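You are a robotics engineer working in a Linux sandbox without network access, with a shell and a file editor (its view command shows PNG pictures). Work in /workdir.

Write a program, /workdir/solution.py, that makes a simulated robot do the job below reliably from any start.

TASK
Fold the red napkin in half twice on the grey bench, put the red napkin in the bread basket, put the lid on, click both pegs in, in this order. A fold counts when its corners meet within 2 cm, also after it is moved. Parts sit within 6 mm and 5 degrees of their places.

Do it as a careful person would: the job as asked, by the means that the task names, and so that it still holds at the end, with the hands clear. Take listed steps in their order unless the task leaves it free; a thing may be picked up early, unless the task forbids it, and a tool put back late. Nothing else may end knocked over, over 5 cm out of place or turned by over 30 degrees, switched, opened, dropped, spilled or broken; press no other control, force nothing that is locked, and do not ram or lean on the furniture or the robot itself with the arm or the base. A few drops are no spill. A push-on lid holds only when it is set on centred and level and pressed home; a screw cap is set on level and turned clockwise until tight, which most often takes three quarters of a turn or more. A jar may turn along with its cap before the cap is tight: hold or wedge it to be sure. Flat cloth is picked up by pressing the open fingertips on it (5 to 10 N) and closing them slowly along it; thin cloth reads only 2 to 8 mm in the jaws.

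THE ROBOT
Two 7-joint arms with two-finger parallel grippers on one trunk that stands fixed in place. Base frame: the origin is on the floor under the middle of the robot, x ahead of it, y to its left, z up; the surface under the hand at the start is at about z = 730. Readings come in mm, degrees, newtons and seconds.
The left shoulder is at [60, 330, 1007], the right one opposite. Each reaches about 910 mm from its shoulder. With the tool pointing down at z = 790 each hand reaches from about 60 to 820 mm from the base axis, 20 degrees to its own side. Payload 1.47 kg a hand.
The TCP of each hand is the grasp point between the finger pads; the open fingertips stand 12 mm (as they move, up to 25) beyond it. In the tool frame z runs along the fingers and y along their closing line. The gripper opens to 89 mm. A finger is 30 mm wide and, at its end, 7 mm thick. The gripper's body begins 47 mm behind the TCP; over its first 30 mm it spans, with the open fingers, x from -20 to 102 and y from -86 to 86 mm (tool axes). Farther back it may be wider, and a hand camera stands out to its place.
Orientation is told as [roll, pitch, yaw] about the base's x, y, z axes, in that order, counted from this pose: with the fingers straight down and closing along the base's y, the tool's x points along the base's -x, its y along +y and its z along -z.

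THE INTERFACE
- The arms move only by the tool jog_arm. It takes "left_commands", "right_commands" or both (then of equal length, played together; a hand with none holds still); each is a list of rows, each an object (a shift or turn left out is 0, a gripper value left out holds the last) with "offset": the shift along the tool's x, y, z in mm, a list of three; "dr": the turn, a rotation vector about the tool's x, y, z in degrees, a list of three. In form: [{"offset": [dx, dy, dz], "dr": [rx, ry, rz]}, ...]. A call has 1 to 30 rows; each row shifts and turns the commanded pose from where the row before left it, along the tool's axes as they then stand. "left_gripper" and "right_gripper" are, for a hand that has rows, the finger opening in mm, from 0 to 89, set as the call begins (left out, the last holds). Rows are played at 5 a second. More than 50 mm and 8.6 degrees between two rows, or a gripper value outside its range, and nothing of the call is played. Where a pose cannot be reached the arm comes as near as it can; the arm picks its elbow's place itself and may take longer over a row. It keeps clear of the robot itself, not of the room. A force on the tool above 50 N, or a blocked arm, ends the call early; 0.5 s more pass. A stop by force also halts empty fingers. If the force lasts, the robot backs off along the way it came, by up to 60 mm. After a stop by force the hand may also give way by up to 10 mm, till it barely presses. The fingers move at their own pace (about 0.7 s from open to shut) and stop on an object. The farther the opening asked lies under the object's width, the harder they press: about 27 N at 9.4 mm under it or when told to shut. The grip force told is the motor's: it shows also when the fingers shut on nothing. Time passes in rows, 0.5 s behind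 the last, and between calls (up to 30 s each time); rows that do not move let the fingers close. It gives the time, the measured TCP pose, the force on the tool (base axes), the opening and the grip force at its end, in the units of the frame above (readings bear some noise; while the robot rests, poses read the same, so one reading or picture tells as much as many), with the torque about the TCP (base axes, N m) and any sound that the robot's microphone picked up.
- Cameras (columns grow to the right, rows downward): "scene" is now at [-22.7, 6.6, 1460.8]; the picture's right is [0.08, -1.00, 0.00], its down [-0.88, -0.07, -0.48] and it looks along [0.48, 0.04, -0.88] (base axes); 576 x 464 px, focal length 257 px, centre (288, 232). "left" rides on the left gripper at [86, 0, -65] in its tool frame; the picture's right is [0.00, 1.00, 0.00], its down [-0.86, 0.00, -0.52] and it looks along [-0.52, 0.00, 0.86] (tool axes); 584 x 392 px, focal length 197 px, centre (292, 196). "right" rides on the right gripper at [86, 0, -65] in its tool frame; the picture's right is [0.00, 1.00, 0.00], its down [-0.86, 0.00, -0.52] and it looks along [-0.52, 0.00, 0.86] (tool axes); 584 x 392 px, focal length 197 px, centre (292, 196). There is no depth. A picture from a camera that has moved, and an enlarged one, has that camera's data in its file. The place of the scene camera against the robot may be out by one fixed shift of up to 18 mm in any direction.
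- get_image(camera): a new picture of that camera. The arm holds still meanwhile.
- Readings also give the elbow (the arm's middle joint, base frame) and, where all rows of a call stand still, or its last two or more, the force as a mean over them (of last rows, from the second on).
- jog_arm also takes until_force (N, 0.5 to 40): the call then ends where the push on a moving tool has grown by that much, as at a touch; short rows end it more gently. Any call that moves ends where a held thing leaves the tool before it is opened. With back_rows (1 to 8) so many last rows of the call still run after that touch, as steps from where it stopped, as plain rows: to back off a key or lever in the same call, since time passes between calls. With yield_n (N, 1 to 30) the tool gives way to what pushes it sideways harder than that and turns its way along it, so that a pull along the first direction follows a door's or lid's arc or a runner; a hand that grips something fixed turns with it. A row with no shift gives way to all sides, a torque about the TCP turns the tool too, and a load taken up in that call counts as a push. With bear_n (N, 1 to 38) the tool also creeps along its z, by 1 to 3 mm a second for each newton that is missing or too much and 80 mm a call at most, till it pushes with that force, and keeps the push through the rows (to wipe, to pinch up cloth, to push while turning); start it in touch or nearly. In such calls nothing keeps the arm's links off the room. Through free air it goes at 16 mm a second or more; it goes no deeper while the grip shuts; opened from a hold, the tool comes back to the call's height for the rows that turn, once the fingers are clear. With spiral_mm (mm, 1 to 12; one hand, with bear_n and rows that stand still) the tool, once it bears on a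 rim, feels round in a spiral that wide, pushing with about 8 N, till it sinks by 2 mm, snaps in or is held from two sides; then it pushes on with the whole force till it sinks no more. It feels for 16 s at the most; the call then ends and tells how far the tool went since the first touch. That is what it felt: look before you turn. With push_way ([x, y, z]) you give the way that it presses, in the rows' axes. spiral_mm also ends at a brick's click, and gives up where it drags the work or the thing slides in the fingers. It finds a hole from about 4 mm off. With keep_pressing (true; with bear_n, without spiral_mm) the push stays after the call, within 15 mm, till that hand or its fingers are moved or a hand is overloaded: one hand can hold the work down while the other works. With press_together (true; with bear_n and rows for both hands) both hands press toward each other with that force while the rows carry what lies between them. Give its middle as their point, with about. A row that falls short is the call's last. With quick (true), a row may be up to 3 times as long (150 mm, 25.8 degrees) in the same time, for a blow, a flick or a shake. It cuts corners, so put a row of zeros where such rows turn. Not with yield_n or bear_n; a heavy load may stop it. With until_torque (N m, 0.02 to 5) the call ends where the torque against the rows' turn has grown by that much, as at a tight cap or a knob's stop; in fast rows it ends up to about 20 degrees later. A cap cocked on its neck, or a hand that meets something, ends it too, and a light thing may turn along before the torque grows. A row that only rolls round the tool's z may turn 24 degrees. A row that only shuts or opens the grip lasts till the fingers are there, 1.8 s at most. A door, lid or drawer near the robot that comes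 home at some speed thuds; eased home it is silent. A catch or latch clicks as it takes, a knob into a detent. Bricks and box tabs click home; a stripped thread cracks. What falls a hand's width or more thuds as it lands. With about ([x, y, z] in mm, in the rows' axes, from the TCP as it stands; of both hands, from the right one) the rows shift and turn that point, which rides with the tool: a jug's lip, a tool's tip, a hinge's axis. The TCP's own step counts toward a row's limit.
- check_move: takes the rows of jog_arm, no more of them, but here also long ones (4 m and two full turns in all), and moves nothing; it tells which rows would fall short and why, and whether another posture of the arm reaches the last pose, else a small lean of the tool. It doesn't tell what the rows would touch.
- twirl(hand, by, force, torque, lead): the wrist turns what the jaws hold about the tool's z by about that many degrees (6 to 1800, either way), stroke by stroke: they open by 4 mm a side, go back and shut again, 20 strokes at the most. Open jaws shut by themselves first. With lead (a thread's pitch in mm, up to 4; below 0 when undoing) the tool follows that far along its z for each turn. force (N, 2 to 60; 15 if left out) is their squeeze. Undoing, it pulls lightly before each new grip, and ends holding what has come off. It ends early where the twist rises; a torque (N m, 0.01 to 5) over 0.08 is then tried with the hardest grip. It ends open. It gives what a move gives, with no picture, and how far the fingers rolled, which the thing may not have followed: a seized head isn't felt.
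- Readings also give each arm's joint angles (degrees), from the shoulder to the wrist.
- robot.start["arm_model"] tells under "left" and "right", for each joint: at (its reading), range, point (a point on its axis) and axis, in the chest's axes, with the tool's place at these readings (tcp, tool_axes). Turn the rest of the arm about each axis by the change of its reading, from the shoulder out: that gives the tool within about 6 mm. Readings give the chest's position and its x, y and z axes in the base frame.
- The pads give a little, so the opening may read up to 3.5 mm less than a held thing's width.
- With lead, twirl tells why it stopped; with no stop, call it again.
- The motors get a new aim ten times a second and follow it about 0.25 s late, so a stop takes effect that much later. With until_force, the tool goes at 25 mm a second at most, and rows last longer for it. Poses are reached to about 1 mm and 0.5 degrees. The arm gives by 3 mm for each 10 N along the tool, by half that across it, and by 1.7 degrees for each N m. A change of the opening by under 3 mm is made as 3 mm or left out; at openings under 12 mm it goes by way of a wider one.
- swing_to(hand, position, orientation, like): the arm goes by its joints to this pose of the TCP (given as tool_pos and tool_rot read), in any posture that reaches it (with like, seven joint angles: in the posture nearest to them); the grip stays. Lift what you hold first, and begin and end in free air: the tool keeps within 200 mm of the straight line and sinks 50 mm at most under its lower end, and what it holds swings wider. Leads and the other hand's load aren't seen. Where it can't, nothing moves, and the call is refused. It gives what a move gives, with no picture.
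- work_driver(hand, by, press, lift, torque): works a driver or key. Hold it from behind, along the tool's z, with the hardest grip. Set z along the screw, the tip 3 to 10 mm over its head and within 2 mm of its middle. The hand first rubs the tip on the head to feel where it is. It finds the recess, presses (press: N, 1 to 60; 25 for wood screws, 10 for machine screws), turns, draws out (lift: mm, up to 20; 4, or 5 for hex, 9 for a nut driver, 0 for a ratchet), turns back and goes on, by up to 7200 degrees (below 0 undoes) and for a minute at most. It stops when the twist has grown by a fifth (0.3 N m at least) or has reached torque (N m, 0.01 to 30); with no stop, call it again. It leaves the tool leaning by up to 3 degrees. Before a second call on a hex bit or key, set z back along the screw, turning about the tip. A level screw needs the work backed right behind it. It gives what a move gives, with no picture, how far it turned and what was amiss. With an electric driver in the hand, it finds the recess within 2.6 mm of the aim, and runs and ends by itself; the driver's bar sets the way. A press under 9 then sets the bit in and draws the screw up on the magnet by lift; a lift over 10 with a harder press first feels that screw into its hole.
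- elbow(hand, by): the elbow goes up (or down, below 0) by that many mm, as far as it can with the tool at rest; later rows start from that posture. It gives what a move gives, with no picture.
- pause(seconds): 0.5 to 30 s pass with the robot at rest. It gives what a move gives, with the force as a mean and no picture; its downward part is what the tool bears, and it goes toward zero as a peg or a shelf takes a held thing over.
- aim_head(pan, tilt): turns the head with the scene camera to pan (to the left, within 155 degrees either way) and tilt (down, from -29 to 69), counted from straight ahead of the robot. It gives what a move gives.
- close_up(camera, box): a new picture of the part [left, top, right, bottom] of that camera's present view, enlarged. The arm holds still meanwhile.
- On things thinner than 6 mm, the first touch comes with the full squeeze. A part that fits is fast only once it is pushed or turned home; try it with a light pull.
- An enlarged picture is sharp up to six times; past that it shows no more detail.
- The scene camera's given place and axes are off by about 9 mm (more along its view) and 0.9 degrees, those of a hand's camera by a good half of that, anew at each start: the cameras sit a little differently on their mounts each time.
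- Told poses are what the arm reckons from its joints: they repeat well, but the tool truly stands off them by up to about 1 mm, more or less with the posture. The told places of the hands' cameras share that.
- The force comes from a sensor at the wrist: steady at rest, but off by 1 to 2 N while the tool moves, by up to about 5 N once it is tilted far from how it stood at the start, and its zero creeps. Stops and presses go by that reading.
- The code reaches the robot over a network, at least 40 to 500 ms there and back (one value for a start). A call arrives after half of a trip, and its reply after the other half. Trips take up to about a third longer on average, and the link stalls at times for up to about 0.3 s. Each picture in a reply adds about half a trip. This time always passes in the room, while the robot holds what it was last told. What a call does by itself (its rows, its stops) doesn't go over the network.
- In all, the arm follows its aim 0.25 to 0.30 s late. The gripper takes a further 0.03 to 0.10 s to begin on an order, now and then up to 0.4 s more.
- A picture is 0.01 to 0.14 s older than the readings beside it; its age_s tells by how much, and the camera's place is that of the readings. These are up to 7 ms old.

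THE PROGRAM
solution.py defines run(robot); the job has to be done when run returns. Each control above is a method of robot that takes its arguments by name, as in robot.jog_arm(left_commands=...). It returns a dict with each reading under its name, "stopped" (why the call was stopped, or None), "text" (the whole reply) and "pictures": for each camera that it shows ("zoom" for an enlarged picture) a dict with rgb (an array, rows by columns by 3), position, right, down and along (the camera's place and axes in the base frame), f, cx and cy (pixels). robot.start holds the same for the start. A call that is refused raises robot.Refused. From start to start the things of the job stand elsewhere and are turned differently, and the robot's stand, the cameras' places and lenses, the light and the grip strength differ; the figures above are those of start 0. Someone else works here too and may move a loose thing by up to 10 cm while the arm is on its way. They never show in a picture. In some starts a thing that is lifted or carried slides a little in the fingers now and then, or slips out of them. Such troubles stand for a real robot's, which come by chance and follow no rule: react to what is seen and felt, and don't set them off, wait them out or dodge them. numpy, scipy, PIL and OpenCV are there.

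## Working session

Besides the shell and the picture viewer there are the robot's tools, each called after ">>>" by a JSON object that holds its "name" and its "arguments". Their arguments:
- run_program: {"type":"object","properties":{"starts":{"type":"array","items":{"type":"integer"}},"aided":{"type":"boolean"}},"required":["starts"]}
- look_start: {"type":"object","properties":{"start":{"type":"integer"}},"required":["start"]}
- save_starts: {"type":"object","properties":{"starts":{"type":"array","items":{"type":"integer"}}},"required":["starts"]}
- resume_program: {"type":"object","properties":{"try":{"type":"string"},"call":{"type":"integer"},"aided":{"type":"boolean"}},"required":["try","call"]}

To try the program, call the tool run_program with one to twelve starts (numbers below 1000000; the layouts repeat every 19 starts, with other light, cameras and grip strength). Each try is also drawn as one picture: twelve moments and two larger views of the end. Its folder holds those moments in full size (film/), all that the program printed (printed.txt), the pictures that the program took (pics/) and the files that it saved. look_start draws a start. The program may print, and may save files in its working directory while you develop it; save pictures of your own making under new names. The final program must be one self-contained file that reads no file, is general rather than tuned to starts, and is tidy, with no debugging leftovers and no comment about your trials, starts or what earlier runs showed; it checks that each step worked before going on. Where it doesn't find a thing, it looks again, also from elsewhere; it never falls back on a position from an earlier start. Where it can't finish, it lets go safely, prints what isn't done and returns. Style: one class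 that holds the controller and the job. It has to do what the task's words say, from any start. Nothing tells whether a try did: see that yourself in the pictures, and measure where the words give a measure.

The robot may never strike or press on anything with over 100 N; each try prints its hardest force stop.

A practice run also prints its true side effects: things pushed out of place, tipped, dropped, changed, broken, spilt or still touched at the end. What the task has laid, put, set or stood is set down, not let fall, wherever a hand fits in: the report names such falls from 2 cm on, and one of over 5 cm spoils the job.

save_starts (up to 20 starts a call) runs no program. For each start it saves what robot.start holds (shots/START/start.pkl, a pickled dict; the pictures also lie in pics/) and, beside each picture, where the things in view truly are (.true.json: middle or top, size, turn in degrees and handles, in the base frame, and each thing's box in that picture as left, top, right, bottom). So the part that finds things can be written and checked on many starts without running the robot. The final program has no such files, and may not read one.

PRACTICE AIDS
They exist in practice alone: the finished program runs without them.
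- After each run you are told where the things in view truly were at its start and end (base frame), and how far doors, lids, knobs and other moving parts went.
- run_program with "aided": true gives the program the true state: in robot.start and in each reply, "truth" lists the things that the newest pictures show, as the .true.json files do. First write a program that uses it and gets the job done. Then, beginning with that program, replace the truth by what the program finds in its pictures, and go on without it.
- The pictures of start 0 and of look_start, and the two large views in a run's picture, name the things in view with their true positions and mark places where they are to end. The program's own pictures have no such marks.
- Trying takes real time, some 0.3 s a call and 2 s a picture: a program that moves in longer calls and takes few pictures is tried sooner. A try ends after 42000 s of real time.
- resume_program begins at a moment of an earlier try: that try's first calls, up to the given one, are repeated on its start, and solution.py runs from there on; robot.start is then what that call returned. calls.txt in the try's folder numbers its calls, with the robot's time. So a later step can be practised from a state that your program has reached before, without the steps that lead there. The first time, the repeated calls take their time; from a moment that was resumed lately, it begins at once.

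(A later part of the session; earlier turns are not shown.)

```bash
cd /workdir; cat src/d_control.py
```

```text
class Job:
    """The controller and the job. A step that goes wrong raises RuntimeError and is tried again."""

    def __init__(self, robot):
        self.robot = robot
        self.state = dict(robot.start)
        self.mount = {}
        self.wall = None
        self.lid = self.basket = self.rack = None
        self.pegs = []
        self.heap = None
        self.snaps = 0

    # ------------------------------------------------------------ moving

    def pose(self, hand):
        axes = Rotation.from_euler('xyz', self.state[hand + '_tool_rot'], degrees=True).as_matrix() @ TOOL_DOWN
        tip = vec(*self.state[hand + '_tool_pos']) + TIP * axes[:, 2]
        yaw, lean = yaw_and_lean(axes)
        rolled = bearing(outward(hand, tip)) + 180 + SIDE[hand] * self.state[hand + '_joint angles'][6]
        return make_pose(tip, rolled + wrap(yaw - rolled), lean)

    def opening(self, hand):
        return self.state[hand + '_opening']

    def holding(self, hand):
        return self.opening(hand) > 1 and self.state[hand + '_finger_force'] > 10

    def force(self, hand):
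        return vec(*self.state[hand + '_ft_force'])

    def wall_overlap(self, pose, opening):
        """How far a hand would stand in the safety margin of the wall and its sill (below 0: clear)."""
        if self.wall is None:
            return 0.
        points = hull(pose, opening)
        limit = np.clip(.35 * (SILL_LOW - points[:, 2]) - SILL_OUT - 10, -SILL_OUT - 10, -5)
        return float(np.max(points[:, 0] - self.wall - limit))

    def aim(self, hand, tip, yaw, opening=0, uneven=40.):
        """A pose at tip that leans as little as reach and wall allow, and at most by uneven toward one finger."""
        pose, closing = make_pose(tip, wrist_yaw(hand, tip, yaw)[0]), heading(yaw + 90)
        for _ in range(60):
            if overreach(hand, pose) > 0:
                lean = pose.lean + outward(hand, tip)
            elif self.wall_overlap(pose, opening) > 0:
                lean = pose.lean + vec(1, 0, 0)
            else:
                break
            lean -= closing * (lean @ closing - np.clip(lean @ closing, -uneven, uneven))
            pose = make_pose(tip, pose.yaw, lean * min(1, 40 / max(norm(lean), 1)))
        return pose

    def strain(self, hand, pose, opening, but=()):
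        """What speaks against a pose: 0 if it is upright, in easy reach and clear of everything."""
        points = hull(pose, opening)
        low = points[points[:, 2] < BENCH_Z + 62]
        room = self.clearance(low, but).min() if len(low) else 99
        roll = wrist_yaw(hand, pose.tip, pose.yaw)[1]
        beyond = max(overreach(hand, pose), self.wall_overlap(pose, opening), BENCH_Z + 6 - points[8:, 2].min())
        return .5 * norm(pose.lean) + 6 * max(0, 6 - room) + max(0, roll - 150) + 100 * (roll > 170) + 100 * (beyond > 3)

    def hover(self, hand, pose, height, opening):
        """A pose over the given one, drawn toward the robot as far as reach and wall ask."""
        pose = shifted(pose, UP * height)
        while overreach(hand, pose) > 0:
            pose = shifted(pose, -3 * outward(hand, pose.tip))
        return shifted(pose, vec(-max(0, self.wall_overlap(pose, opening)), 0, 0))

    def jog(self, rows, grip=None, limit=False, **options):
        """Play rows for one or both hands. Gives the reason of a stop; one by overload counts as a fault, unless limit."""
        arguments = {hand + '_commands': hand_rows for hand, hand_rows in rows.items()}
        for hand in rows if grip is not None else ():
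            arguments[hand + '_gripper'] = float(grip[hand] if isinstance(grip, dict) else grip)
        self.state.update(self.robot.jog_arm(**arguments, **options))
        stopped = self.state['stopped'] or ''
        self.snaps += any(line.startswith('heard') and 'snap' in line for line in self.state['text'].splitlines())
        if not limit and ('blocked' in stopped or 'passed its limit' in stopped):
            raise RuntimeError(stopped)
        return stopped

    def hold(self, hands, rows=1, grip=None, **options):
        """Stand still, while the fingers move or the hands bear down."""
        return self.jog({hand: [{'offset': [0, 0, 0]}] * rows for hand in hands}, grip, **options)

    def move(self, ways, step=45., grip=None, settle=0, **options):
        """Take one or both hands through their poses together. Gives the reason of a stop, if any."""
        ways = {hand: [self.pose(hand)] + (way if isinstance(way, list) else [way]) for hand, way in ways.items()}
        rows = {hand: [] for hand in ways}
        for leg in range(len(next(iter(ways.values()))) - 1):
            ends = {hand: way[leg:leg + 2] for hand, way in ways.items()}
            count = 1 + int(max(max(norm(b.tip - a.tip) / step, np.hypot(b.yaw - a.yaw, norm(b.lean - a.lean)) / 8)
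                                for a, b in ends.values()))
            for hand, (a, b) in ends.items():
                poses = [between(a, b, k / count) for k in range(count + 1)]
                for p, q in zip(poses, poses[1:]):
                    shift = q.tip - p.tip - TIP * (q.axes[:, 2] - p.axes[:, 2])
                    turn = Rotation.from_matrix(p.axes.T @ q.axes).as_rotvec()
                    rows[hand].append({'offset': (p.axes.T @ shift).tolist(), 'dr': np.degrees(turn).tolist()})
        rows = {hand: hand_rows + [{'offset': [0, 0, 0]}] * settle for hand, hand_rows in rows.items()}
        for first in range(0, len(next(iter(rows.values()))), 30):
            stopped = self.jog({hand: hand_rows[first:first + 30] for hand, hand_rows in rows.items()}, grip, **options)
            if stopped:
                return stopped
        return ''

    def go(self, ways, step=45., grip=None, settle=0, within=8.):
        """Move, and make sure that the hands arrive."""
        goals = {hand: way[-1] if isinstance(way, list) else way for hand, way in ways.items()}
        for _ in range(3):
            stopped = self.move(ways, step, grip, settle)
            if not stopped and all(norm(self.pose(hand).tip - goal.tip) < within for hand, goal in goals.items()):
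                return
            ways = self.remaining(ways) if stopped else goals
        raise RuntimeError('a hand does not get to its place')

    def remaining(self, ways):
        """What is left of the ways after a stop."""
        hand, way = next(iter(ways.items()))
        if not isinstance(way, list):
            return ways
        tip = self.pose(hand).tip
        detours = [norm(tip - a.tip) + norm(b.tip - tip) - norm(b.tip - a.tip) for a, b in zip(way, way[1:])]
        passed = next((k + 1 for k, detour in enumerate(detours) if detour < 2), 0)
        return {hand: way[passed:] for hand, way in ways.items()}

    def route(self, hand, goal, opening, height=110.):
        """The way up from the bench, across, and down to a pose."""
        start = self.pose(hand)
        return [self.hover(hand, pose, max(0, BENCH_Z + height - pose.tip[2]), opening) for pose in (start, goal)] + [goal]

    def travel(self, goals, grip=None, height=110., settle=0):
        """Bring hands to their poses over the things on the bench."""
        widest = {hand: max(self.opening(hand), (grip[hand] if isinstance(grip, dict) else grip) or 0) for hand in goals}
        self.go({hand: self.route(hand, goal, widest[hand], height) for hand, goal in goals.items()}, grip=grip, settle=settle)

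    def rest_pose(self, hand):
        return make_pose((400, SIDE[hand] * 440, 1010), 180 + SIDE[hand] * 90)

    def rest(self, *hands):
        """Bring hands out of the way, each to its own side."""
        goals = {hand: self.rest_pose(hand) for hand in hands}
        goals = {hand: goal for hand, goal in goals.items() if norm(self.pose(hand).tip - goal.tip) > 20}
        if goals:
            self.travel(goals)

    def make_room(self, hand, point):
        """Send the other hand away if it stands near where this one is to work."""
        other = HANDS[hand == 'left']
        if SIDE[hand] * (min(point[1], self.pose(hand).tip[1], key=lambda y: SIDE[hand] * y) - self.pose(other).tip[1]) < 330:
            self.rest(other)

    def straighten(self, hand):
        """Give an arm its plain elbow-up posture, high over the bench."""
        now = self.pose(hand)
        place = vec(380, SIDE[hand] * 330, 1080)
        self.go({hand: [make_pose((min(now.tip[0], 450), now.tip[1], max(now.tip[2], 1000)), now.yaw, now.lean),
                        make_pose(place, now.yaw)]}, within=40.)
        self.state.update(self.robot.swing_to(hand=hand, position=(place + UP * TIP).tolist(),
                                              orientation=[0, 0, 180 + SIDE[hand] * 20], like=[5, -10, 0, 120, 0, 70, 0]))

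    # ------------------------------------------------------------ looking

    def picture(self, hand, centre=None, half=None):
        """A picture by a hand's camera; with centre and half, enlarged to that part of the bench."""
        if centre is None:
            return make_view(self.robot.get_image(camera=hand)['pictures'][hand], self.mount[hand])
        pose, lens = self.pose(hand), self.lens[hand]
        camera = SimpleNamespace(place=pose.tip + pose.axes @ CAMERA_PLACE, axes=pose.axes @ CAMERA_AXES, f=lens.f, centre=lens.centre)
        uv = project(camera, [centre + half * heading(a) for a in range(0, 360, 30)])
        size = vec(*lens.rgb.shape[1::-1])
        low, high = np.clip(uv.min(0), 0, size), np.clip(uv.max(0), 0, size)
        span = size * np.clip(((high - low) / size).max(), 1 / 6, 1)
        low = np.clip((low + high - span) / 2, 0, size - span)
        reply = self.robot.close_up(camera=hand, box=[int(round(v)) for v in (*low, *(low + span))])
        return make_view(reply['pictures']['zoom'], self.mount[hand])

    def viewpoint(self, hand, centre, distance, yaw=None, pitch=13.):
        """A pose that has the camera so far over centre, or as near to that as is safe."""
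        yaw = 180 + SIDE[hand] * 90 if yaw is None else yaw
        lean = -heading(yaw) * pitch
        tip = centre + UP * distance - tool_axes(yaw, lean) @ CAMERA_PLACE
        return self.hover(hand, make_pose(tip, wrist_yaw(hand, tip, yaw)[0], lean), 0, 89)

    def look(self, hand, centre, half, distance, yaw=None, pitch=13., grip=None):
        goal = self.viewpoint(hand, centre, distance, yaw, pitch)
        self.make_room(hand, goal.tip)
        self.travel({hand: goal}, grip, settle=2)
        return self.picture(hand, centre, half)

    def calibrate(self):
        """Find how each hand camera truly sits, from the open fingers in its picture."""
        self.lens = {hand: make_view(self.robot.get_image(camera=hand)['pictures'][hand]) for hand in HANDS}
        if min(self.opening(hand) for hand in HANDS) < 88:
            self.hold(HANDS, 4, grip=89)
        for hand in HANDS:
            (u, v), f, fits = self.lens[hand].centre, self.lens[hand].f, []
            for _ in range(5):
                box = [int(u - .57 * f), int(v - .03 * f), int(u + .57 * f), int(v + .73 * f)]
                fits.append(fit_mount(make_view(self.robot.close_up(camera=hand, box=box)['pictures']['zoom']), self.opening(hand)))
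                if fits[-1][1] < .3:
                    break
                self.go({hand: shifted(self.pose(hand), vec(-25, SIDE[hand] * 40, 10))}, settle=2)
            mount, miss = min(fits, key=lambda fit: fit[1])
            self.mount[hand] = mount if miss < .5 else np.zeros(6)

    def bench_grid(self, step=2.):
        return make_grid((self.wall - BENCH_DEPTH / 2, 0), (BENCH_DEPTH / 2 - 4, BENCH_HALF + 120), step)

    def survey(self, shift=0.):
        """Map the bench from high above: wall, lid, basket, rack, pegs and napkin."""
        high = lambda hand, y: make_pose((440 + shift, y + shift, 1130), 180 + SIDE[hand] * 90)
        self.travel({'left': high('left', 540), 'right': high('right', -480)}, settle=2)
        views = [self.picture(hand) for hand in HANDS]
        self.travel({'left': high('left', 130)}, settle=2)
        views.append(self.picture('left'))
        self.wall = find_wall(views) or self.wall
        if self.wall is None:
            raise RuntimeError('the far edge of the bench is not seen')
        grid = self.bench_grid()
        sightings = [(view, weave) for view in views for weave in find_weave(view, grid)]
        sightings.sort(key=lambda pair: (not pair[1].whole, norm(at(pair[0].place) - pair[1].centre)))
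        found = {}
        for view, weave in sightings:
            if all(norm(weave.centre - other.centre) > 150 for other in found.values()):
                found.setdefault('lid' if has_knob(view, weave.centre) else 'basket', weave)
        if len(found) < 2:
            raise RuntimeError('the lid or the basket is not seen')
        self.lid = SimpleNamespace(**vars(found['lid']), half=129., level=TAB_TOP, hole=LID_HOLE)
        self.basket = SimpleNamespace(**vars(found['basket']), half=123., level=BLOCK_TOP, hole=BASKET_HOLE)
        racks = [(view, rack) for view in views for rack in find_racks(view, grid)
                 if min(weave_distance(rack.centre, thing) for thing in (self.lid, self.basket)) > 10]
        if racks:
            self.rack = min(racks, key=lambda pair: norm(at(pair[0].place) - pair[1].centre))[1]
        self.pegs = []
        for view in views:
            self.note_pegs(view, grid, forget=False)
        self.heap = max((find_napkin(view, grid) for view in views), key=len)

    def note_pegs(self, view, grid, forget=True):
        """Enter the pegs that a picture shows in the map, and strike out those that it shows to be gone."""
        found = [peg for peg in find_pegs(view, grid) if self.wall - BENCH_DEPTH < peg.centre[0] < self.wall]
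        if forget:
            shown = ndimage.binary_erosion(top_view(view, grid)[1], iterations=int(12 / grid.step)).astype(float)
            self.pegs = [peg for peg in self.pegs if not sample(grid, shown, [peg.centre], 0)[0]]
        for peg in found:
            twins = [other for other in self.pegs if norm(other.centre - peg.centre) < 18]
            if peg.whole or not twins:
                self.pegs = [other for other in self.pegs if all(other is not twin for twin in twins)] + [peg]
        return found

    def locate(self, hand, thing):
        """Measure the lid or the basket by its two holes."""
        for shift in ((0, 0, 0), (30, 0, 0), (-30, 30, 0)):
            view = self.look(hand, at(thing.centre + shift, thing.level), 195, 390)
            pair = find_hole_pair(view, thing.centre, thing.level, thing.hole)
            if pair:
                vars(thing).update(vars(pair))
                return view
            weaves = find_weave(self.picture(hand), make_grid(thing.centre, 300, 2.))
            if weaves:
                thing.centre = min((weave.centre for weave in weaves), key=lambda centre: norm(centre - thing.centre))
        raise RuntimeError('the holes of the lid or the basket are not seen')

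    def clearance(self, points, but=()):
        """The distance of points from the things on the bench."""
        distances = [weave_distance(points, thing) for thing in (self.lid, self.basket) if all(thing is not b for b in but)]
        distances += [box_distance(points, peg.centre, bearing(peg.way), (PEG_LENGTH / 2, PEG_RADIUS), 5)
                      for peg in self.pegs if all(peg is not b for b in but)]
        if self.rack:
            distances.append(box_distance(points, self.rack.centre, self.rack.yaw, (46, 17)))
        return np.min(distances, 0)

    def free_spot(self, hands, room, cost, but=(), edge=None, back=110.):
        """The cheapest place within easy reach that has so much room around it, or None."""
        xy = self.bench_grid(5.).xy.reshape(-1, 2)
        fits = (self.clearance(xy, but) > room) & (xy[:, 0] > self.wall - BENCH_DEPTH + (edge or room))
        fits &= (xy[:, 0] < self.wall - back) & (abs(xy[:, 1]) < BENCH_HALF - (edge or room) * .6)
        for hand in hands:
            fits &= abs(np.linalg.norm(xy - SHOULDER[hand][:2], axis=1) - 450) < 225
        if self.heap is not None and len(self.heap):
            fits[fits] = spatial.cKDTree(self.heap).query(xy[fits])[0] > room
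        return at(xy[fits][np.argmin(cost(xy[fits]))]) if fits.any() else None
```

```bash
cd /workdir; cat src/e_rigid.py; cat dev/debug.py dev/lib.py dev/off.py dev/dat.py dev/r1.py dev/r4.py; cat lg.sh sl.sh mont.py
```

```text
    # ------------------------------------------------------------ the lid

    def set_down(self, hand, pose, early=14., late=5., force=4.):
        """Lower what a hand holds till it touches, about at pose. Gives how far over pose that was."""
        self.travel({hand: shifted(pose, UP * early)}, height=early + pose.tip[2] - BENCH_Z)
        self.move({hand: shifted(pose, -UP * late)}, step=4., until_force=force)
        return self.pose(hand).tip[2] - pose.tip[2]

    def let_go(self, hand, opening, rise=60.):
        """Open a little and rise."""
        self.hold([hand], 1, grip=opening)
        pose = self.pose(hand)
        self.go({hand: [shifted(pose, -25 * pose.axes[:, 2]), self.hover(hand, pose, rise, opening)]}, step=25.)

    def carry_lid(self, hand, centre, yaw, level=0.):
        """Take the lid by its knob and set it down at centre, with its holes along yaw, so high over the bench."""
        lid = self.lid
        self.locate(hand, lid)
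        options = [(wrist_yaw(hand, lid.centre, lid.yaw + 90 + a), wrist_yaw(hand, centre, yaw + 90 + b))
                   for a in (0, 180) for b in (0, 180)]
        (pick_yaw, _), (put_yaw, _) = min(options, key=lambda o: max(o[0][1], o[1][1], 110) + .3 * abs(o[0][0] - o[1][0]))
        pick = self.aim(hand, at(lid.centre, KNOB_GRIP), pick_yaw, 50)
        self.travel({hand: shifted(pick, UP * 75)}, grip=50, settle=1)
        pair = find_hole_pair(self.picture(hand), lid.centre, TAB_TOP, LID_HOLE)
        if not pair or norm(pair.centre - lid.centre) > 8:
            raise RuntimeError('the lid is no longer where it was')
        pick = shifted(pick, pair.centre - lid.centre)
        self.go({hand: shifted(pick, UP * 22)})
        if self.move({hand: pick}, step=6., until_force=8):
            raise RuntimeError('the fingers landed on the knob')
        self.hold([hand], 1, grip=0)
        if not 12 < self.opening(hand) < 36:
            raise RuntimeError('the knob was missed')
        held = self.pose(hand)
        put = make_pose(at(centre, held.tip[2] - BENCH_Z + level), put_yaw, spin(UP * (put_yaw - pick_yaw)) @ held.lean)
        self.make_room(hand, centre)
        high = KNOB_GRIP + 75
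        self.go({hand: shifted(held, UP * 75)}, step=20.)
        self.go({hand: make_pose(at(centre, high), put.yaw, put.lean)}, step=30.)
        if self.opening(hand) < 12:
            raise RuntimeError('the lid slipped out')
        lid.centre, lid.yaw = at(centre), yaw
        early = self.set_down(hand, put, early=26.)
        self.let_go(hand, 50)
        return early

    # ------------------------------------------------------------ the pegs

    def examine(self, hand, peg):
        """Look at a peg from close above. Gives the peg as it lies now."""
        centre = peg.centre
        for _ in range(3):
            found = self.note_pegs(self.look(hand, centre, 60, 200, pitch=0., grip=40), make_grid(centre, 60, .5))
            if found and min(norm(peg.centre - centre) for peg in found) < 30:
                return min(found, key=lambda peg: norm(peg.centre - centre))
            found = found or self.note_pegs(self.look(hand, centre, 190, 380), make_grid(centre, 190, 1.2))
            if not found:
                break
            centre = min((peg.centre for peg in found), key=lambda place: norm(place - centre))
        raise RuntimeError('a peg is no longer where it was')

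    def peg_grips(self, hand, peg, by_pin=False):
        """Ways to take a lying peg as (cost, pose, opening), best first: across its head, or else by its ends."""
        kinds = [(offset, askew, 38 + abs(askew) / 4, abs(offset + 11) + abs(askew) / 2)
                 for offset in (-19, -11, -3, 3) for askew in (0, -12, 12)]
        kinds += [(0, 90 + askew, 58, 25 + abs(askew)) for askew in (0, -6, 6)]
        kinds = [(offset, turn + flip, opening, cost) for offset, turn, opening, cost in kinds for flip in (0, 180)]
        grips = []
        for offset, turn, opening, cost in [(PIN_GRIP, 180, 26, 0)] if by_pin else kinds:
            yaw = bearing(peg.way) + turn
            tip = at(peg.centre + offset * peg.way, 5)
            pitch = self.aim(hand, tip, yaw, opening, uneven=7.).lean @ heading(yaw)
            pose = self.aim(hand, tip + .18 * pitch * heading(yaw), yaw, opening, uneven=7.)
            sink = min(fingertips(pose, width)[:, 2].min() for width in (opening, opening - 14)) - BENCH_Z - 1.5
            pose = shifted(pose, -UP * sink)
            cost += self.strain(hand, pose, opening, [peg]) + .03 * wrist_yaw(hand, pose.tip, yaw)[1]
            grips.append((cost + by_pin * 2 * norm(pose.lean), pose, opening))
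        return sorted(grips, key=lambda grip: grip[0])

    def take_peg(self, hand, peg, pose, opening):
        """Close a hand on a lying peg. Gives the pose at which it was taken."""
        self.make_room(hand, pose.tip)
        self.travel({hand: shifted(pose, -pose.axes[:, 2] * 28)}, grip=opening, height=80.)
        if self.move({hand: pose}, step=6., until_force=8) and self.pose(hand).tip[2] > pose.tip[2] + 4:
            raise RuntimeError('the fingers landed on something beside the peg')
        self.hold([hand], 1, grip=40 if opening > 50 else 0)
        if not self.holding(hand):
            raise RuntimeError('the peg was missed')
        self.pegs = [other for other in self.pegs if other is not peg]
        return self.pose(hand)

    def move_peg(self, hand, peg, spot):
        """Bring a peg to spot, its pin away from the robot; one that lies by the wall is only drawn off it."""
        _, pose, opening = self.peg_grips(hand, peg)[0]
        held = self.take_peg(hand, peg, pose, opening)
        if opening > 50:
            spot, rotation = peg.centre - vec(85, 0, 0), np.eye(3)
            self.go({hand: shifted(held, vec(-85, 0, 1.5))}, step=12.)
        else:
            middle = bearing(outward(hand, spot)) + 180
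            turns = [wrap(way - bearing(peg.way)) + lap for way in (0, 45, -45, 90) for lap in (-360, 0, 360)]
            turn = next((turn for turn in turns if abs(held.yaw + turn - middle) < 140), middle - held.yaw)
            rotation = spin(UP * turn)
            put = make_pose(at(spot, PEG_RADIUS) + rotation @ (held.tip - peg.centre), held.yaw + turn, rotation @ held.lean)
            self.make_room(hand, spot)
            self.travel({hand: shifted(put, UP * 10)}, height=self.headroom(held.tip, spot))
            if not self.holding(hand):
                raise RuntimeError('the peg slipped out')
            self.move({hand: shifted(put, -UP * 1.5)}, step=4., until_force=3)
        self.let_go(hand, opening)
        self.pegs.append(SimpleNamespace(centre=at(spot, PEG_RADIUS), way=rotation @ peg.way, whole=True))
        return self.pegs[-1]

    def lay_peg(self, hand, peg):
        """Lay down a peg that stands on its head."""
        way = unit(at((self.wall - BENCH_DEPTH / 2, 0)) - at(peg.centre))
        pose = self.aim(hand, at(peg.centre, 8), bearing(way), 44)
        held = self.take_peg(hand, peg, pose, 44)
        tilted = make_pose(at(peg.centre + 40 * way, 22), held.yaw, -way * 45)
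        self.go({hand: [shifted(held, UP * 25), shifted(tilted, UP * 12)]}, step=20.)
        self.move({hand: shifted(tilted, -UP * 12)}, step=4., until_force=3)
        self.let_go(hand, 44)

    def headroom(self, start, end):
        """How high fingertips have to pass between two places."""
        points = np.linspace(start, end, 30)
        return 105. if min(weave_distance(points, thing).min() for thing in (self.lid, self.basket)) < 70 else 38.

    def fetch_peg(self):
        """Take a loose peg by its pin with the left hand."""
        if not self.pegs:
            raise RuntimeError('no loose peg is seen')
        peg = min(self.pegs, key=lambda peg: self.peg_grips('left', peg, by_pin=True)[0][0])
        for _ in range(5):
            hand = 'left' if peg.centre[1] > -100 else 'right'
            peg = self.examine(hand, peg)
            if not peg.whole:
                self.lay_peg(hand, peg)
                continue
            cost, pose, opening = self.peg_grips('left', peg, by_pin=True)[0]
            if hand == 'left' and cost < 12:
                return self.take_peg(hand, peg, pose, opening)
            near = (peg.centre[:2] + 2 * vec(self.wall - 320, 130)) / 3
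            spot = self.free_spot({hand, 'left'}, 70, lambda xy: np.linalg.norm(xy - near, axis=1), [peg], edge=130, back=200)
            peg = self.move_peg(hand, peg, spot)
        raise RuntimeError('the peg does not lie so that its pin can be taken')

    def hand_over(self, insert, seat):
        """Pass the peg, held by its pin, to the right hand, so that it hangs upright at the pose insert."""
        head_way = unit((0, -1, 1))
        place = vec(min(self.wall - 300, 540), max(self.basket.centre[1] + 380, 40), BENCH_Z + 75)
        give = make_pose(place, 270, (0, -45, 0))
        top = place - give.axes[:, 2] * (PEG_RADIUS - 1.5) + head_way * (PIN_GRIP + PEG_LENGTH / 2)
        frame = tool_axes(180, (0, 45, 0)) @ tool_axes(insert.yaw).T
        take = make_pose(top + frame @ (insert.tip - seat), *yaw_and_lean(frame @ insert.axes))
        take.yaw = wrist_yaw('right', take.tip, take.yaw)[0]
        self.travel({'left': give, 'right': shifted(take, head_way * 60)}, grip={'left': 0, 'right': 40}, height=75.)
        if not self.holding('left'):
            raise RuntimeError('the peg slipped out')
        self.go({'left': give, 'right': shifted(take, head_way * 22)}, settle=1)
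        if self.move({'right': take}, step=6., until_force=6):
            raise RuntimeError('the right hand met the peg end on')
        self.hold(['right'], 1, grip=0)
        if not 14 < self.opening('right') < 25:
            raise RuntimeError('the right hand missed the peg')
        self.hold(['left'], 1, grip=40)
        self.go({'left': shifted(give, -give.axes[:, 2] * 60)}, step=20., settle=1)

    def hole_pose(self, hole, outside, height, opening):
        """The right hand's pose so far outside and over the top of a seated peg, closing along the lid's rim."""
        out = unit(at(hole) - self.basket.centre)
        poses = [self.aim('right', at(hole, PEG_TOP + height) + outside * out, bearing(way), opening) for way in (out, -out)]
        return min(poses, key=lambda pose: self.strain('right', pose, opening, [self.basket, self.lid]))

    def stand_peg(self, index):
        """Stand a peg in one of the holes, through the lid's tab."""
        if not self.holding('right'):
            self.fetch_peg()
            hole = self.basket.holes[index]
            self.hand_over(self.hole_pose(hole, 3, -HEAD_GRIP, 40), at(hole, PEG_TOP))
        hole, sightings = self.basket.holes[index], []
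        middle = bearing(outward('right', hole)) + 180
        for yaw in sorted((middle - 90, middle + 90), key=lambda yaw: abs(yaw - self.pose('right').yaw)):
            sightings += find_holes(self.look('right', hole, 35, 200, yaw, 0.), hole, BLOCK_TOP, BASKET_HOLE, 25)[:1]
        if len(sightings) < 2 or norm(sightings[0][1] - sightings[1][1]) > 8:
            raise RuntimeError('the hole for the peg is not seen')
        self.basket.holes[index] = (sightings[0][1] + sightings[1][1]) / 2
        insert = self.hole_pose(self.basket.holes[index], 3, -HEAD_GRIP, 40)
        self.travel({'right': shifted(insert, UP * 30)}, height=110., settle=1)
        if not self.holding('right'):
            raise RuntimeError('the peg slipped out')
        self.move({'right': shifted(insert, UP * 2)}, step=4., until_force=10)
        if self.pose('right').tip[2] - insert.tip[2] > 11:
            self.hold(['right'], 3, bear_n=10, spiral_mm=4)
        pose = self.pose('right')
        if pose.tip[2] - insert.tip[2] > 11:
            self.go({'right': shifted(pose, UP * 30)}, step=15.)
            raise RuntimeError('the peg does not enter its hole')
        self.basket.holes[index] += (pose.tip - insert.tip) * vec(1, 1, 0)
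        self.let_go('right', 40, 38.)

    def press_peg(self, index):
        """Click a standing peg home with closed fingers.

        A slow push would tip the basket, so the pushes are short, each a little deeper than the last.
        """
        pose = self.hole_pose(self.basket.holes[index], 0, 0, 0)
        inward = -outward('right', pose.tip)
        self.hold(['right'], 1, grip=0)
        self.travel({'right': shifted(pose, UP * 18)}, height=PEG_TOP + 24, settle=1)
        for depth in (14, 21, 25, 29, 33, 37, 37, 0):
            if not self.move({'right': shifted(pose, -UP * 4)}, step=3., until_force=2):
                break
            top = self.pose('right')
            if top.tip[2] - pose.tip[2] < (4 if self.snaps > index else 1.5):
                self.go({'right': self.hover('right', pose, 50, 0)})
                return
            if depth:
                self.move({'right': shifted(top, 2 * inward - 2.5 * UP)}, settle=1)
                top = self.pose('right')
                self.move({'right': [shifted(top, depth * (BEND * inward - UP)), shifted(top, 2.5 * UP - 2 * inward),
                                     shifted(top, 12 * UP - 2 * inward)]}, limit=True)
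        raise RuntimeError('the peg does not click in')

    def peg_stands(self, index):
        """Whether a peg's head shows over one of the holes."""
        top = at(self.basket.holes[index], PEG_TOP + 4)
        grid = make_grid(top, 40, .7)
        head = colours(*top_view(self.look('right', top, 50, 200, pitch=0.), grid, PEG_TOP + 4)).peg
        return head[np.linalg.norm(grid.xy - top[:2], axis=-1) < 12].mean() > .35

    def click_peg(self, index, again):
        if not (again and not self.holding('right') and self.peg_stands(index)):
            self.stand_peg(index)
        self.press_peg(index)


import os, builtins, time, pickle, traceback, glob
_log = open('log.txt', 'a', buffering=1)
np.set_printoptions(suppress=True, linewidth=200, precision=1)
def log(*a): builtins.print(*a, file=_log)
class Proxy:
    def __init__(s, robot): s.r = robot; s.start = robot.start; s.Refused = robot.Refused; s.n = 0; s.t = 0; s.truth = robot.start.get('truth'); s.job = None
    def __getattr__(s, name):
        f = getattr(s.r, name)
        def call(**kw):
            import sys
            fr = sys._getframe(1); names = []
            while fr and len(names) < 7:
                if fr.f_code.co_name not in ('jog', 'move', 'go', 'run', 'attempt', '<module>', '<dictcomp>', '<listcomp>', '<lambda>') and fr.f_code.co_filename.endswith('solution.py'): names.append(fr.f_code.co_name)
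                fr = fr.f_back
            t = time.time(); o = f(**kw); s.n += 1; s.t = o.get('time_s', s.t)
            if o.get('truth'): s.truth = o['truth']
            txt = f"#{s.n} {s.t:.1f} r{time.time()-t:.1f} {'/'.join(names[::-1][-4:])} {name[:4]} " + ' '.join(f'{k}={v if not isinstance(v, list) or "commands" not in k else len(v)}'.replace('_commands', '').replace('_gripper', 'G') for k, v in kw.items())
            for h in HANDS:
                if h + '_commands' in kw or kw.get('hand') == h:
                    R = Rotation.from_euler('xyz', o[h + '_tool_rot'], degrees=True).as_matrix() @ TOOL_DOWN; y, l = yaw_and_lean(R)
                    txt += f"\n      {h[0]} {np.array(o[h+'_tool_pos'])+TIP*R[:,2]} y{y:.0f} l{l[:2].round()} F{o[h+'_ft_force']} o{o[h+'_opening']}/{o[h+'_finger_force']:.0f} J{np.round(o[h+'_joint angles']).astype(int).tolist()}"
            if name not in ('close_up', 'get_image'):
                for l in o['text'].split('\n'):
                    if l and not l.startswith(('time_s', 'left_', 'right_', 'chest', 'head', 'left joints allow', 'right joints allow')): txt += '\n      > ' + l[:260]
            log(txt)
            return o
        return call
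def mark(job, tag):
    d = {k: v for k, v in vars(job).items() if k not in ('robot', 'state')}
    pickle.dump(d, open(f'state_{tag}.pkl', 'wb')); log('MARK', tag, 'call', job.robot.n, 't', job.robot.t)
def restore(job, path):
    vars(job).update(pickle.load(open(path, 'rb')))
    if 'left_tool_pos' not in job.state: job.state.update(job.robot.pause(seconds=.5))
def start_no(): return int(os.getcwd().split('start')[-1].split('_')[0])
def truth(job, name):
    return [t for t in job.robot.truth or [] if t['name'] == name and 'centre' in t]
def run(robot):
    job = Job(Proxy(robot))
    try: main(job)
    except Exception as e:
        log(traceback.format_exc()); builtins.print('ERR', str(e)[:80])
import sys,pickle,json,glob,time; sys.path.insert(0,'/workdir/dev')
from dat import *
for _f in sorted(glob.glob('/workdir/src/[a-c]_*.py')): exec(open(_f).read())
show=lambda im:np.ascontiguousarray(np.clip(im[::-1,::-1],0,255).astype(np.uint8))
np.set_printoptions(suppress=True,linewidth=200)
from lib import *
for _f in [1]: exec(''.join(open(f).read() for f in sorted(glob.glob('/workdir/src/[d-y]_*.py'))))
def fake(path):
    job=Job(SimpleNamespace(start={})); vars(job).update(pickle.load(open(path,'rb'))); return job
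import pickle,cv2,numpy as np
def loadrun(d):
    L=pickle.load(open(d+'/data.pkl','rb'))
    for e in L:
        e['pic']['rgb']=cv2.imdecode(e['pic']['rgb'],1)[:,:,::-1].copy()
        for k in('position','right','down','along'): e['pic'][k]=np.array(e['pic'][k],float)
    return L
def sheet(ims,cols,out='view/m.png',scale=1):
    ims=[cv2.resize(i,None,fx=scale,fy=scale,interpolation=cv2.INTER_AREA if scale<1 else cv2.INTER_CUBIC) for i in ims]
    h=max(i.shape[0] for i in ims);w=max(i.shape[1] for i in ims);r=(len(ims)+cols-1)//cols
    W=np.zeros((h*r,w*cols,3),np.uint8)
    for k,i in enumerate(ims):
        if i.ndim==2: i=np.dstack([i]*3)
        W[k//cols*h:k//cols*h+i.shape[0],k%cols*w:k%cols*w+i.shape[1]]=i
    cv2.imwrite(out,W[:,:,::-1])
def dump_napkin(job):
    c = at(job.heap.mean(0), 8)
    job.make_room('right', c)
    p = job.aim('right', c, 180, 85)
    job.travel({'right': shifted(p, UP * 60)}, grip=85)
    job.move({'right': shifted(p, -UP * 15)}, step=10, until_force=8)
    job.hold(['right'], 1, grip=0)
    job.go({'right': [job.aim('right', at(c, 330), 180), make_pose((150, -60, 1060), 240)]}, within=60)
    job.go({'right': make_pose((120, -60, 900), 240)}, within=60)
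    job.hold(['right'], 3, grip=80)
    job.heap = None
    job.rest('right')
def main(job):
    job.calibrate(); log(job.mount)
    for h in HANDS: job.straighten(h)
    job.survey(); log(job.wall, job.lid, job.basket, job.rack, job.pegs)
    job.locate('right', job.basket); job.locate('left', job.lid)
    dump_napkin(job); mark(job, 'a')
    for peg in list(job.pegs):
        if peg.centre[0] < job.wall - 200 and peg.centre[1] < 300:
            peg = job.examine(peg); log(peg)
            spot = job.free_spot(['left'], 55, lambda xy: np.maximum(0, 400 - xy[:, 1]) * 5 + np.linalg.norm(xy - peg.centre[:2], axis=1), [peg]); log('spot', spot)
            job.move_peg(peg, spot)
    mark(job, 'b')
    spot = job.free_spot(HANDS, 175, lambda xy: np.hypot(xy[:, 0] - 450, xy[:, 1]), [job.lid], edge=140, back=180); log('spot', spot)
    log('early', job.carry_lid('left', spot, job.basket.yaw))
    job.locate('right', job.basket); mark(job, 'c')
    log('early', job.carry_lid('right', job.basket.centre, job.basket.yaw, BLOCK_TOP))
    job.look('right', at(job.basket.centre, 40), 195, 390)
    for hole in job.basket.holes: job.look('right', hole, 40, 200, pitch=0.)
    mark(job, 'd')
    peg = job.examine(job.pegs[0]); log(peg)
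    cost, pose, op = job.peg_grips(peg, True)[0]; log('cost', cost)
    if cost > 12:
        job.move_peg(peg, job.free_spot(['left'], 70, lambda xy: np.hypot(xy[:, 0] - 450, xy[:, 1] - 100), [peg]))
        peg = job.examine(job.pegs[-1]); log(peg)
        cost, pose, op = job.peg_grips(peg, True)[0]; log('cost', cost)
    job.take_peg(peg, pose, op); mark(job, 'e')
    hole = job.basket.holes[0]; out = unit(at(hole) - job.basket.centre)
    yaw = min((bearing(out), bearing(-out)), key=lambda y: wrist_yaw('right', hole, y)[1])
    seat = at(hole, BLOCK_TOP + TAB_TOP + 24)
    insert = job.aim('right', seat - UP * HEAD_GRIP + out * 3, yaw, 30)
    job.hand_over(insert, seat)
    job.picture('left', job.pose('right').tip, 50); job.picture('right', job.pose('right').tip, 50)
    mark(job, 'f')
    job.rest('left')
    job.travel({'right': shifted(insert, UP * 32)}, height=140, settle=1)
    job.picture('right', hole, 50); mark(job, 'g')
    job.move({'right': shifted(insert, -UP * 3)}, step=4, until_force=6)
    job.picture('right', hole, 50)
    job.hold(['right'], 3, bear_n=15, spiral_mm=4)
    job.picture('right', hole, 50)
    job.hold(['right'], 8, bear_n=36)
    job.picture('right', hole, 50)
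    job.let_go('right', 36)
    job.look('right', hole, 40, 200, pitch=0.)
    job.rest('right')
def main(job):
    restore(job, '../028_start26/state_d.pkl')
    for k in (0, 1):
        for n in range(3):
            try:
                job.click_peg(k, n > 0); mark(job, 'h%d' % k); log(job.peg_stands(k), job.peg_stands(1 - k)); break
            except RuntimeError as e:
                log('RETRY', e); job.rest(*HANDS); job.pegs = []
                for y in (400, 100): job.note_pegs(job.look('left', at((560, y)), 400, 480), job.bench_grid(), False)
    job.rest(*HANDS)
#!/bin/bash
# compact log: lg.sh DIR [from-pattern]
grep -v "^#[0-9]* [0-9.]* r[0-9.]* [a-z_/]* \(clos\|get_\)" $1/log.txt | sed 's/ J\[.*//; s/; the commanded pose.*//; s/stopped in row/row/; s/the force on the tool changed by as much as was asked/touch/; s/ r[0-9]*\.[0-9] / /; s/main\///; s/jog_ //; s/l\[ *-\?0\. *-\?0\.\] //' | tr -s ' ' | awk '/^ /{printf "%s", $0; next}{printf "\n%s", $0}' | cut -c1-${2:-230}
#!/bin/bash
cut -c1-130 $1/log.txt | sed 's/ J \[.*//; s/\] \[[^]]*\] F/] F/; s/ real [0-9.]*//' | tr -s ' ' | paste -s -d' ' | sed 's/ \(\[[0-9.]*\] [a-z]\)/\n\1/g'
import sys
from PIL import Image, ImageDraw
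def mont(files,out,cols=3,scale=1.0):
    ims=[Image.open(f).convert('RGB') for f in files]
    ims=[i.resize((int(i.width*scale),int(i.height*scale)),Image.LANCZOS) for i in ims]
    w=max(i.width for i in ims);h=max(i.height for i in ims)
    rows=(len(ims)+cols-1)//cols
    W=Image.new('RGB',(w*min(cols,len(ims)),h*rows))
    d=ImageDraw.Draw(W)
    for k,(i,f) in enumerate(zip(ims,files)):
        W.paste(i,((k%cols)*w,(k//cols)*h))
        d.text(((k%cols)*w+3,(k//cols)*h+3),'/'.join(p for p in f.split('/')[-3:] if p not in('runs','pics'))[:-4],fill=(0,255,255))
    W.save(out)
if __name__=='__main__':
    mont(sys.argv[3:],'/workdir/view/m.png',int(sys.argv[1]),float(sys.argv[2]))
```

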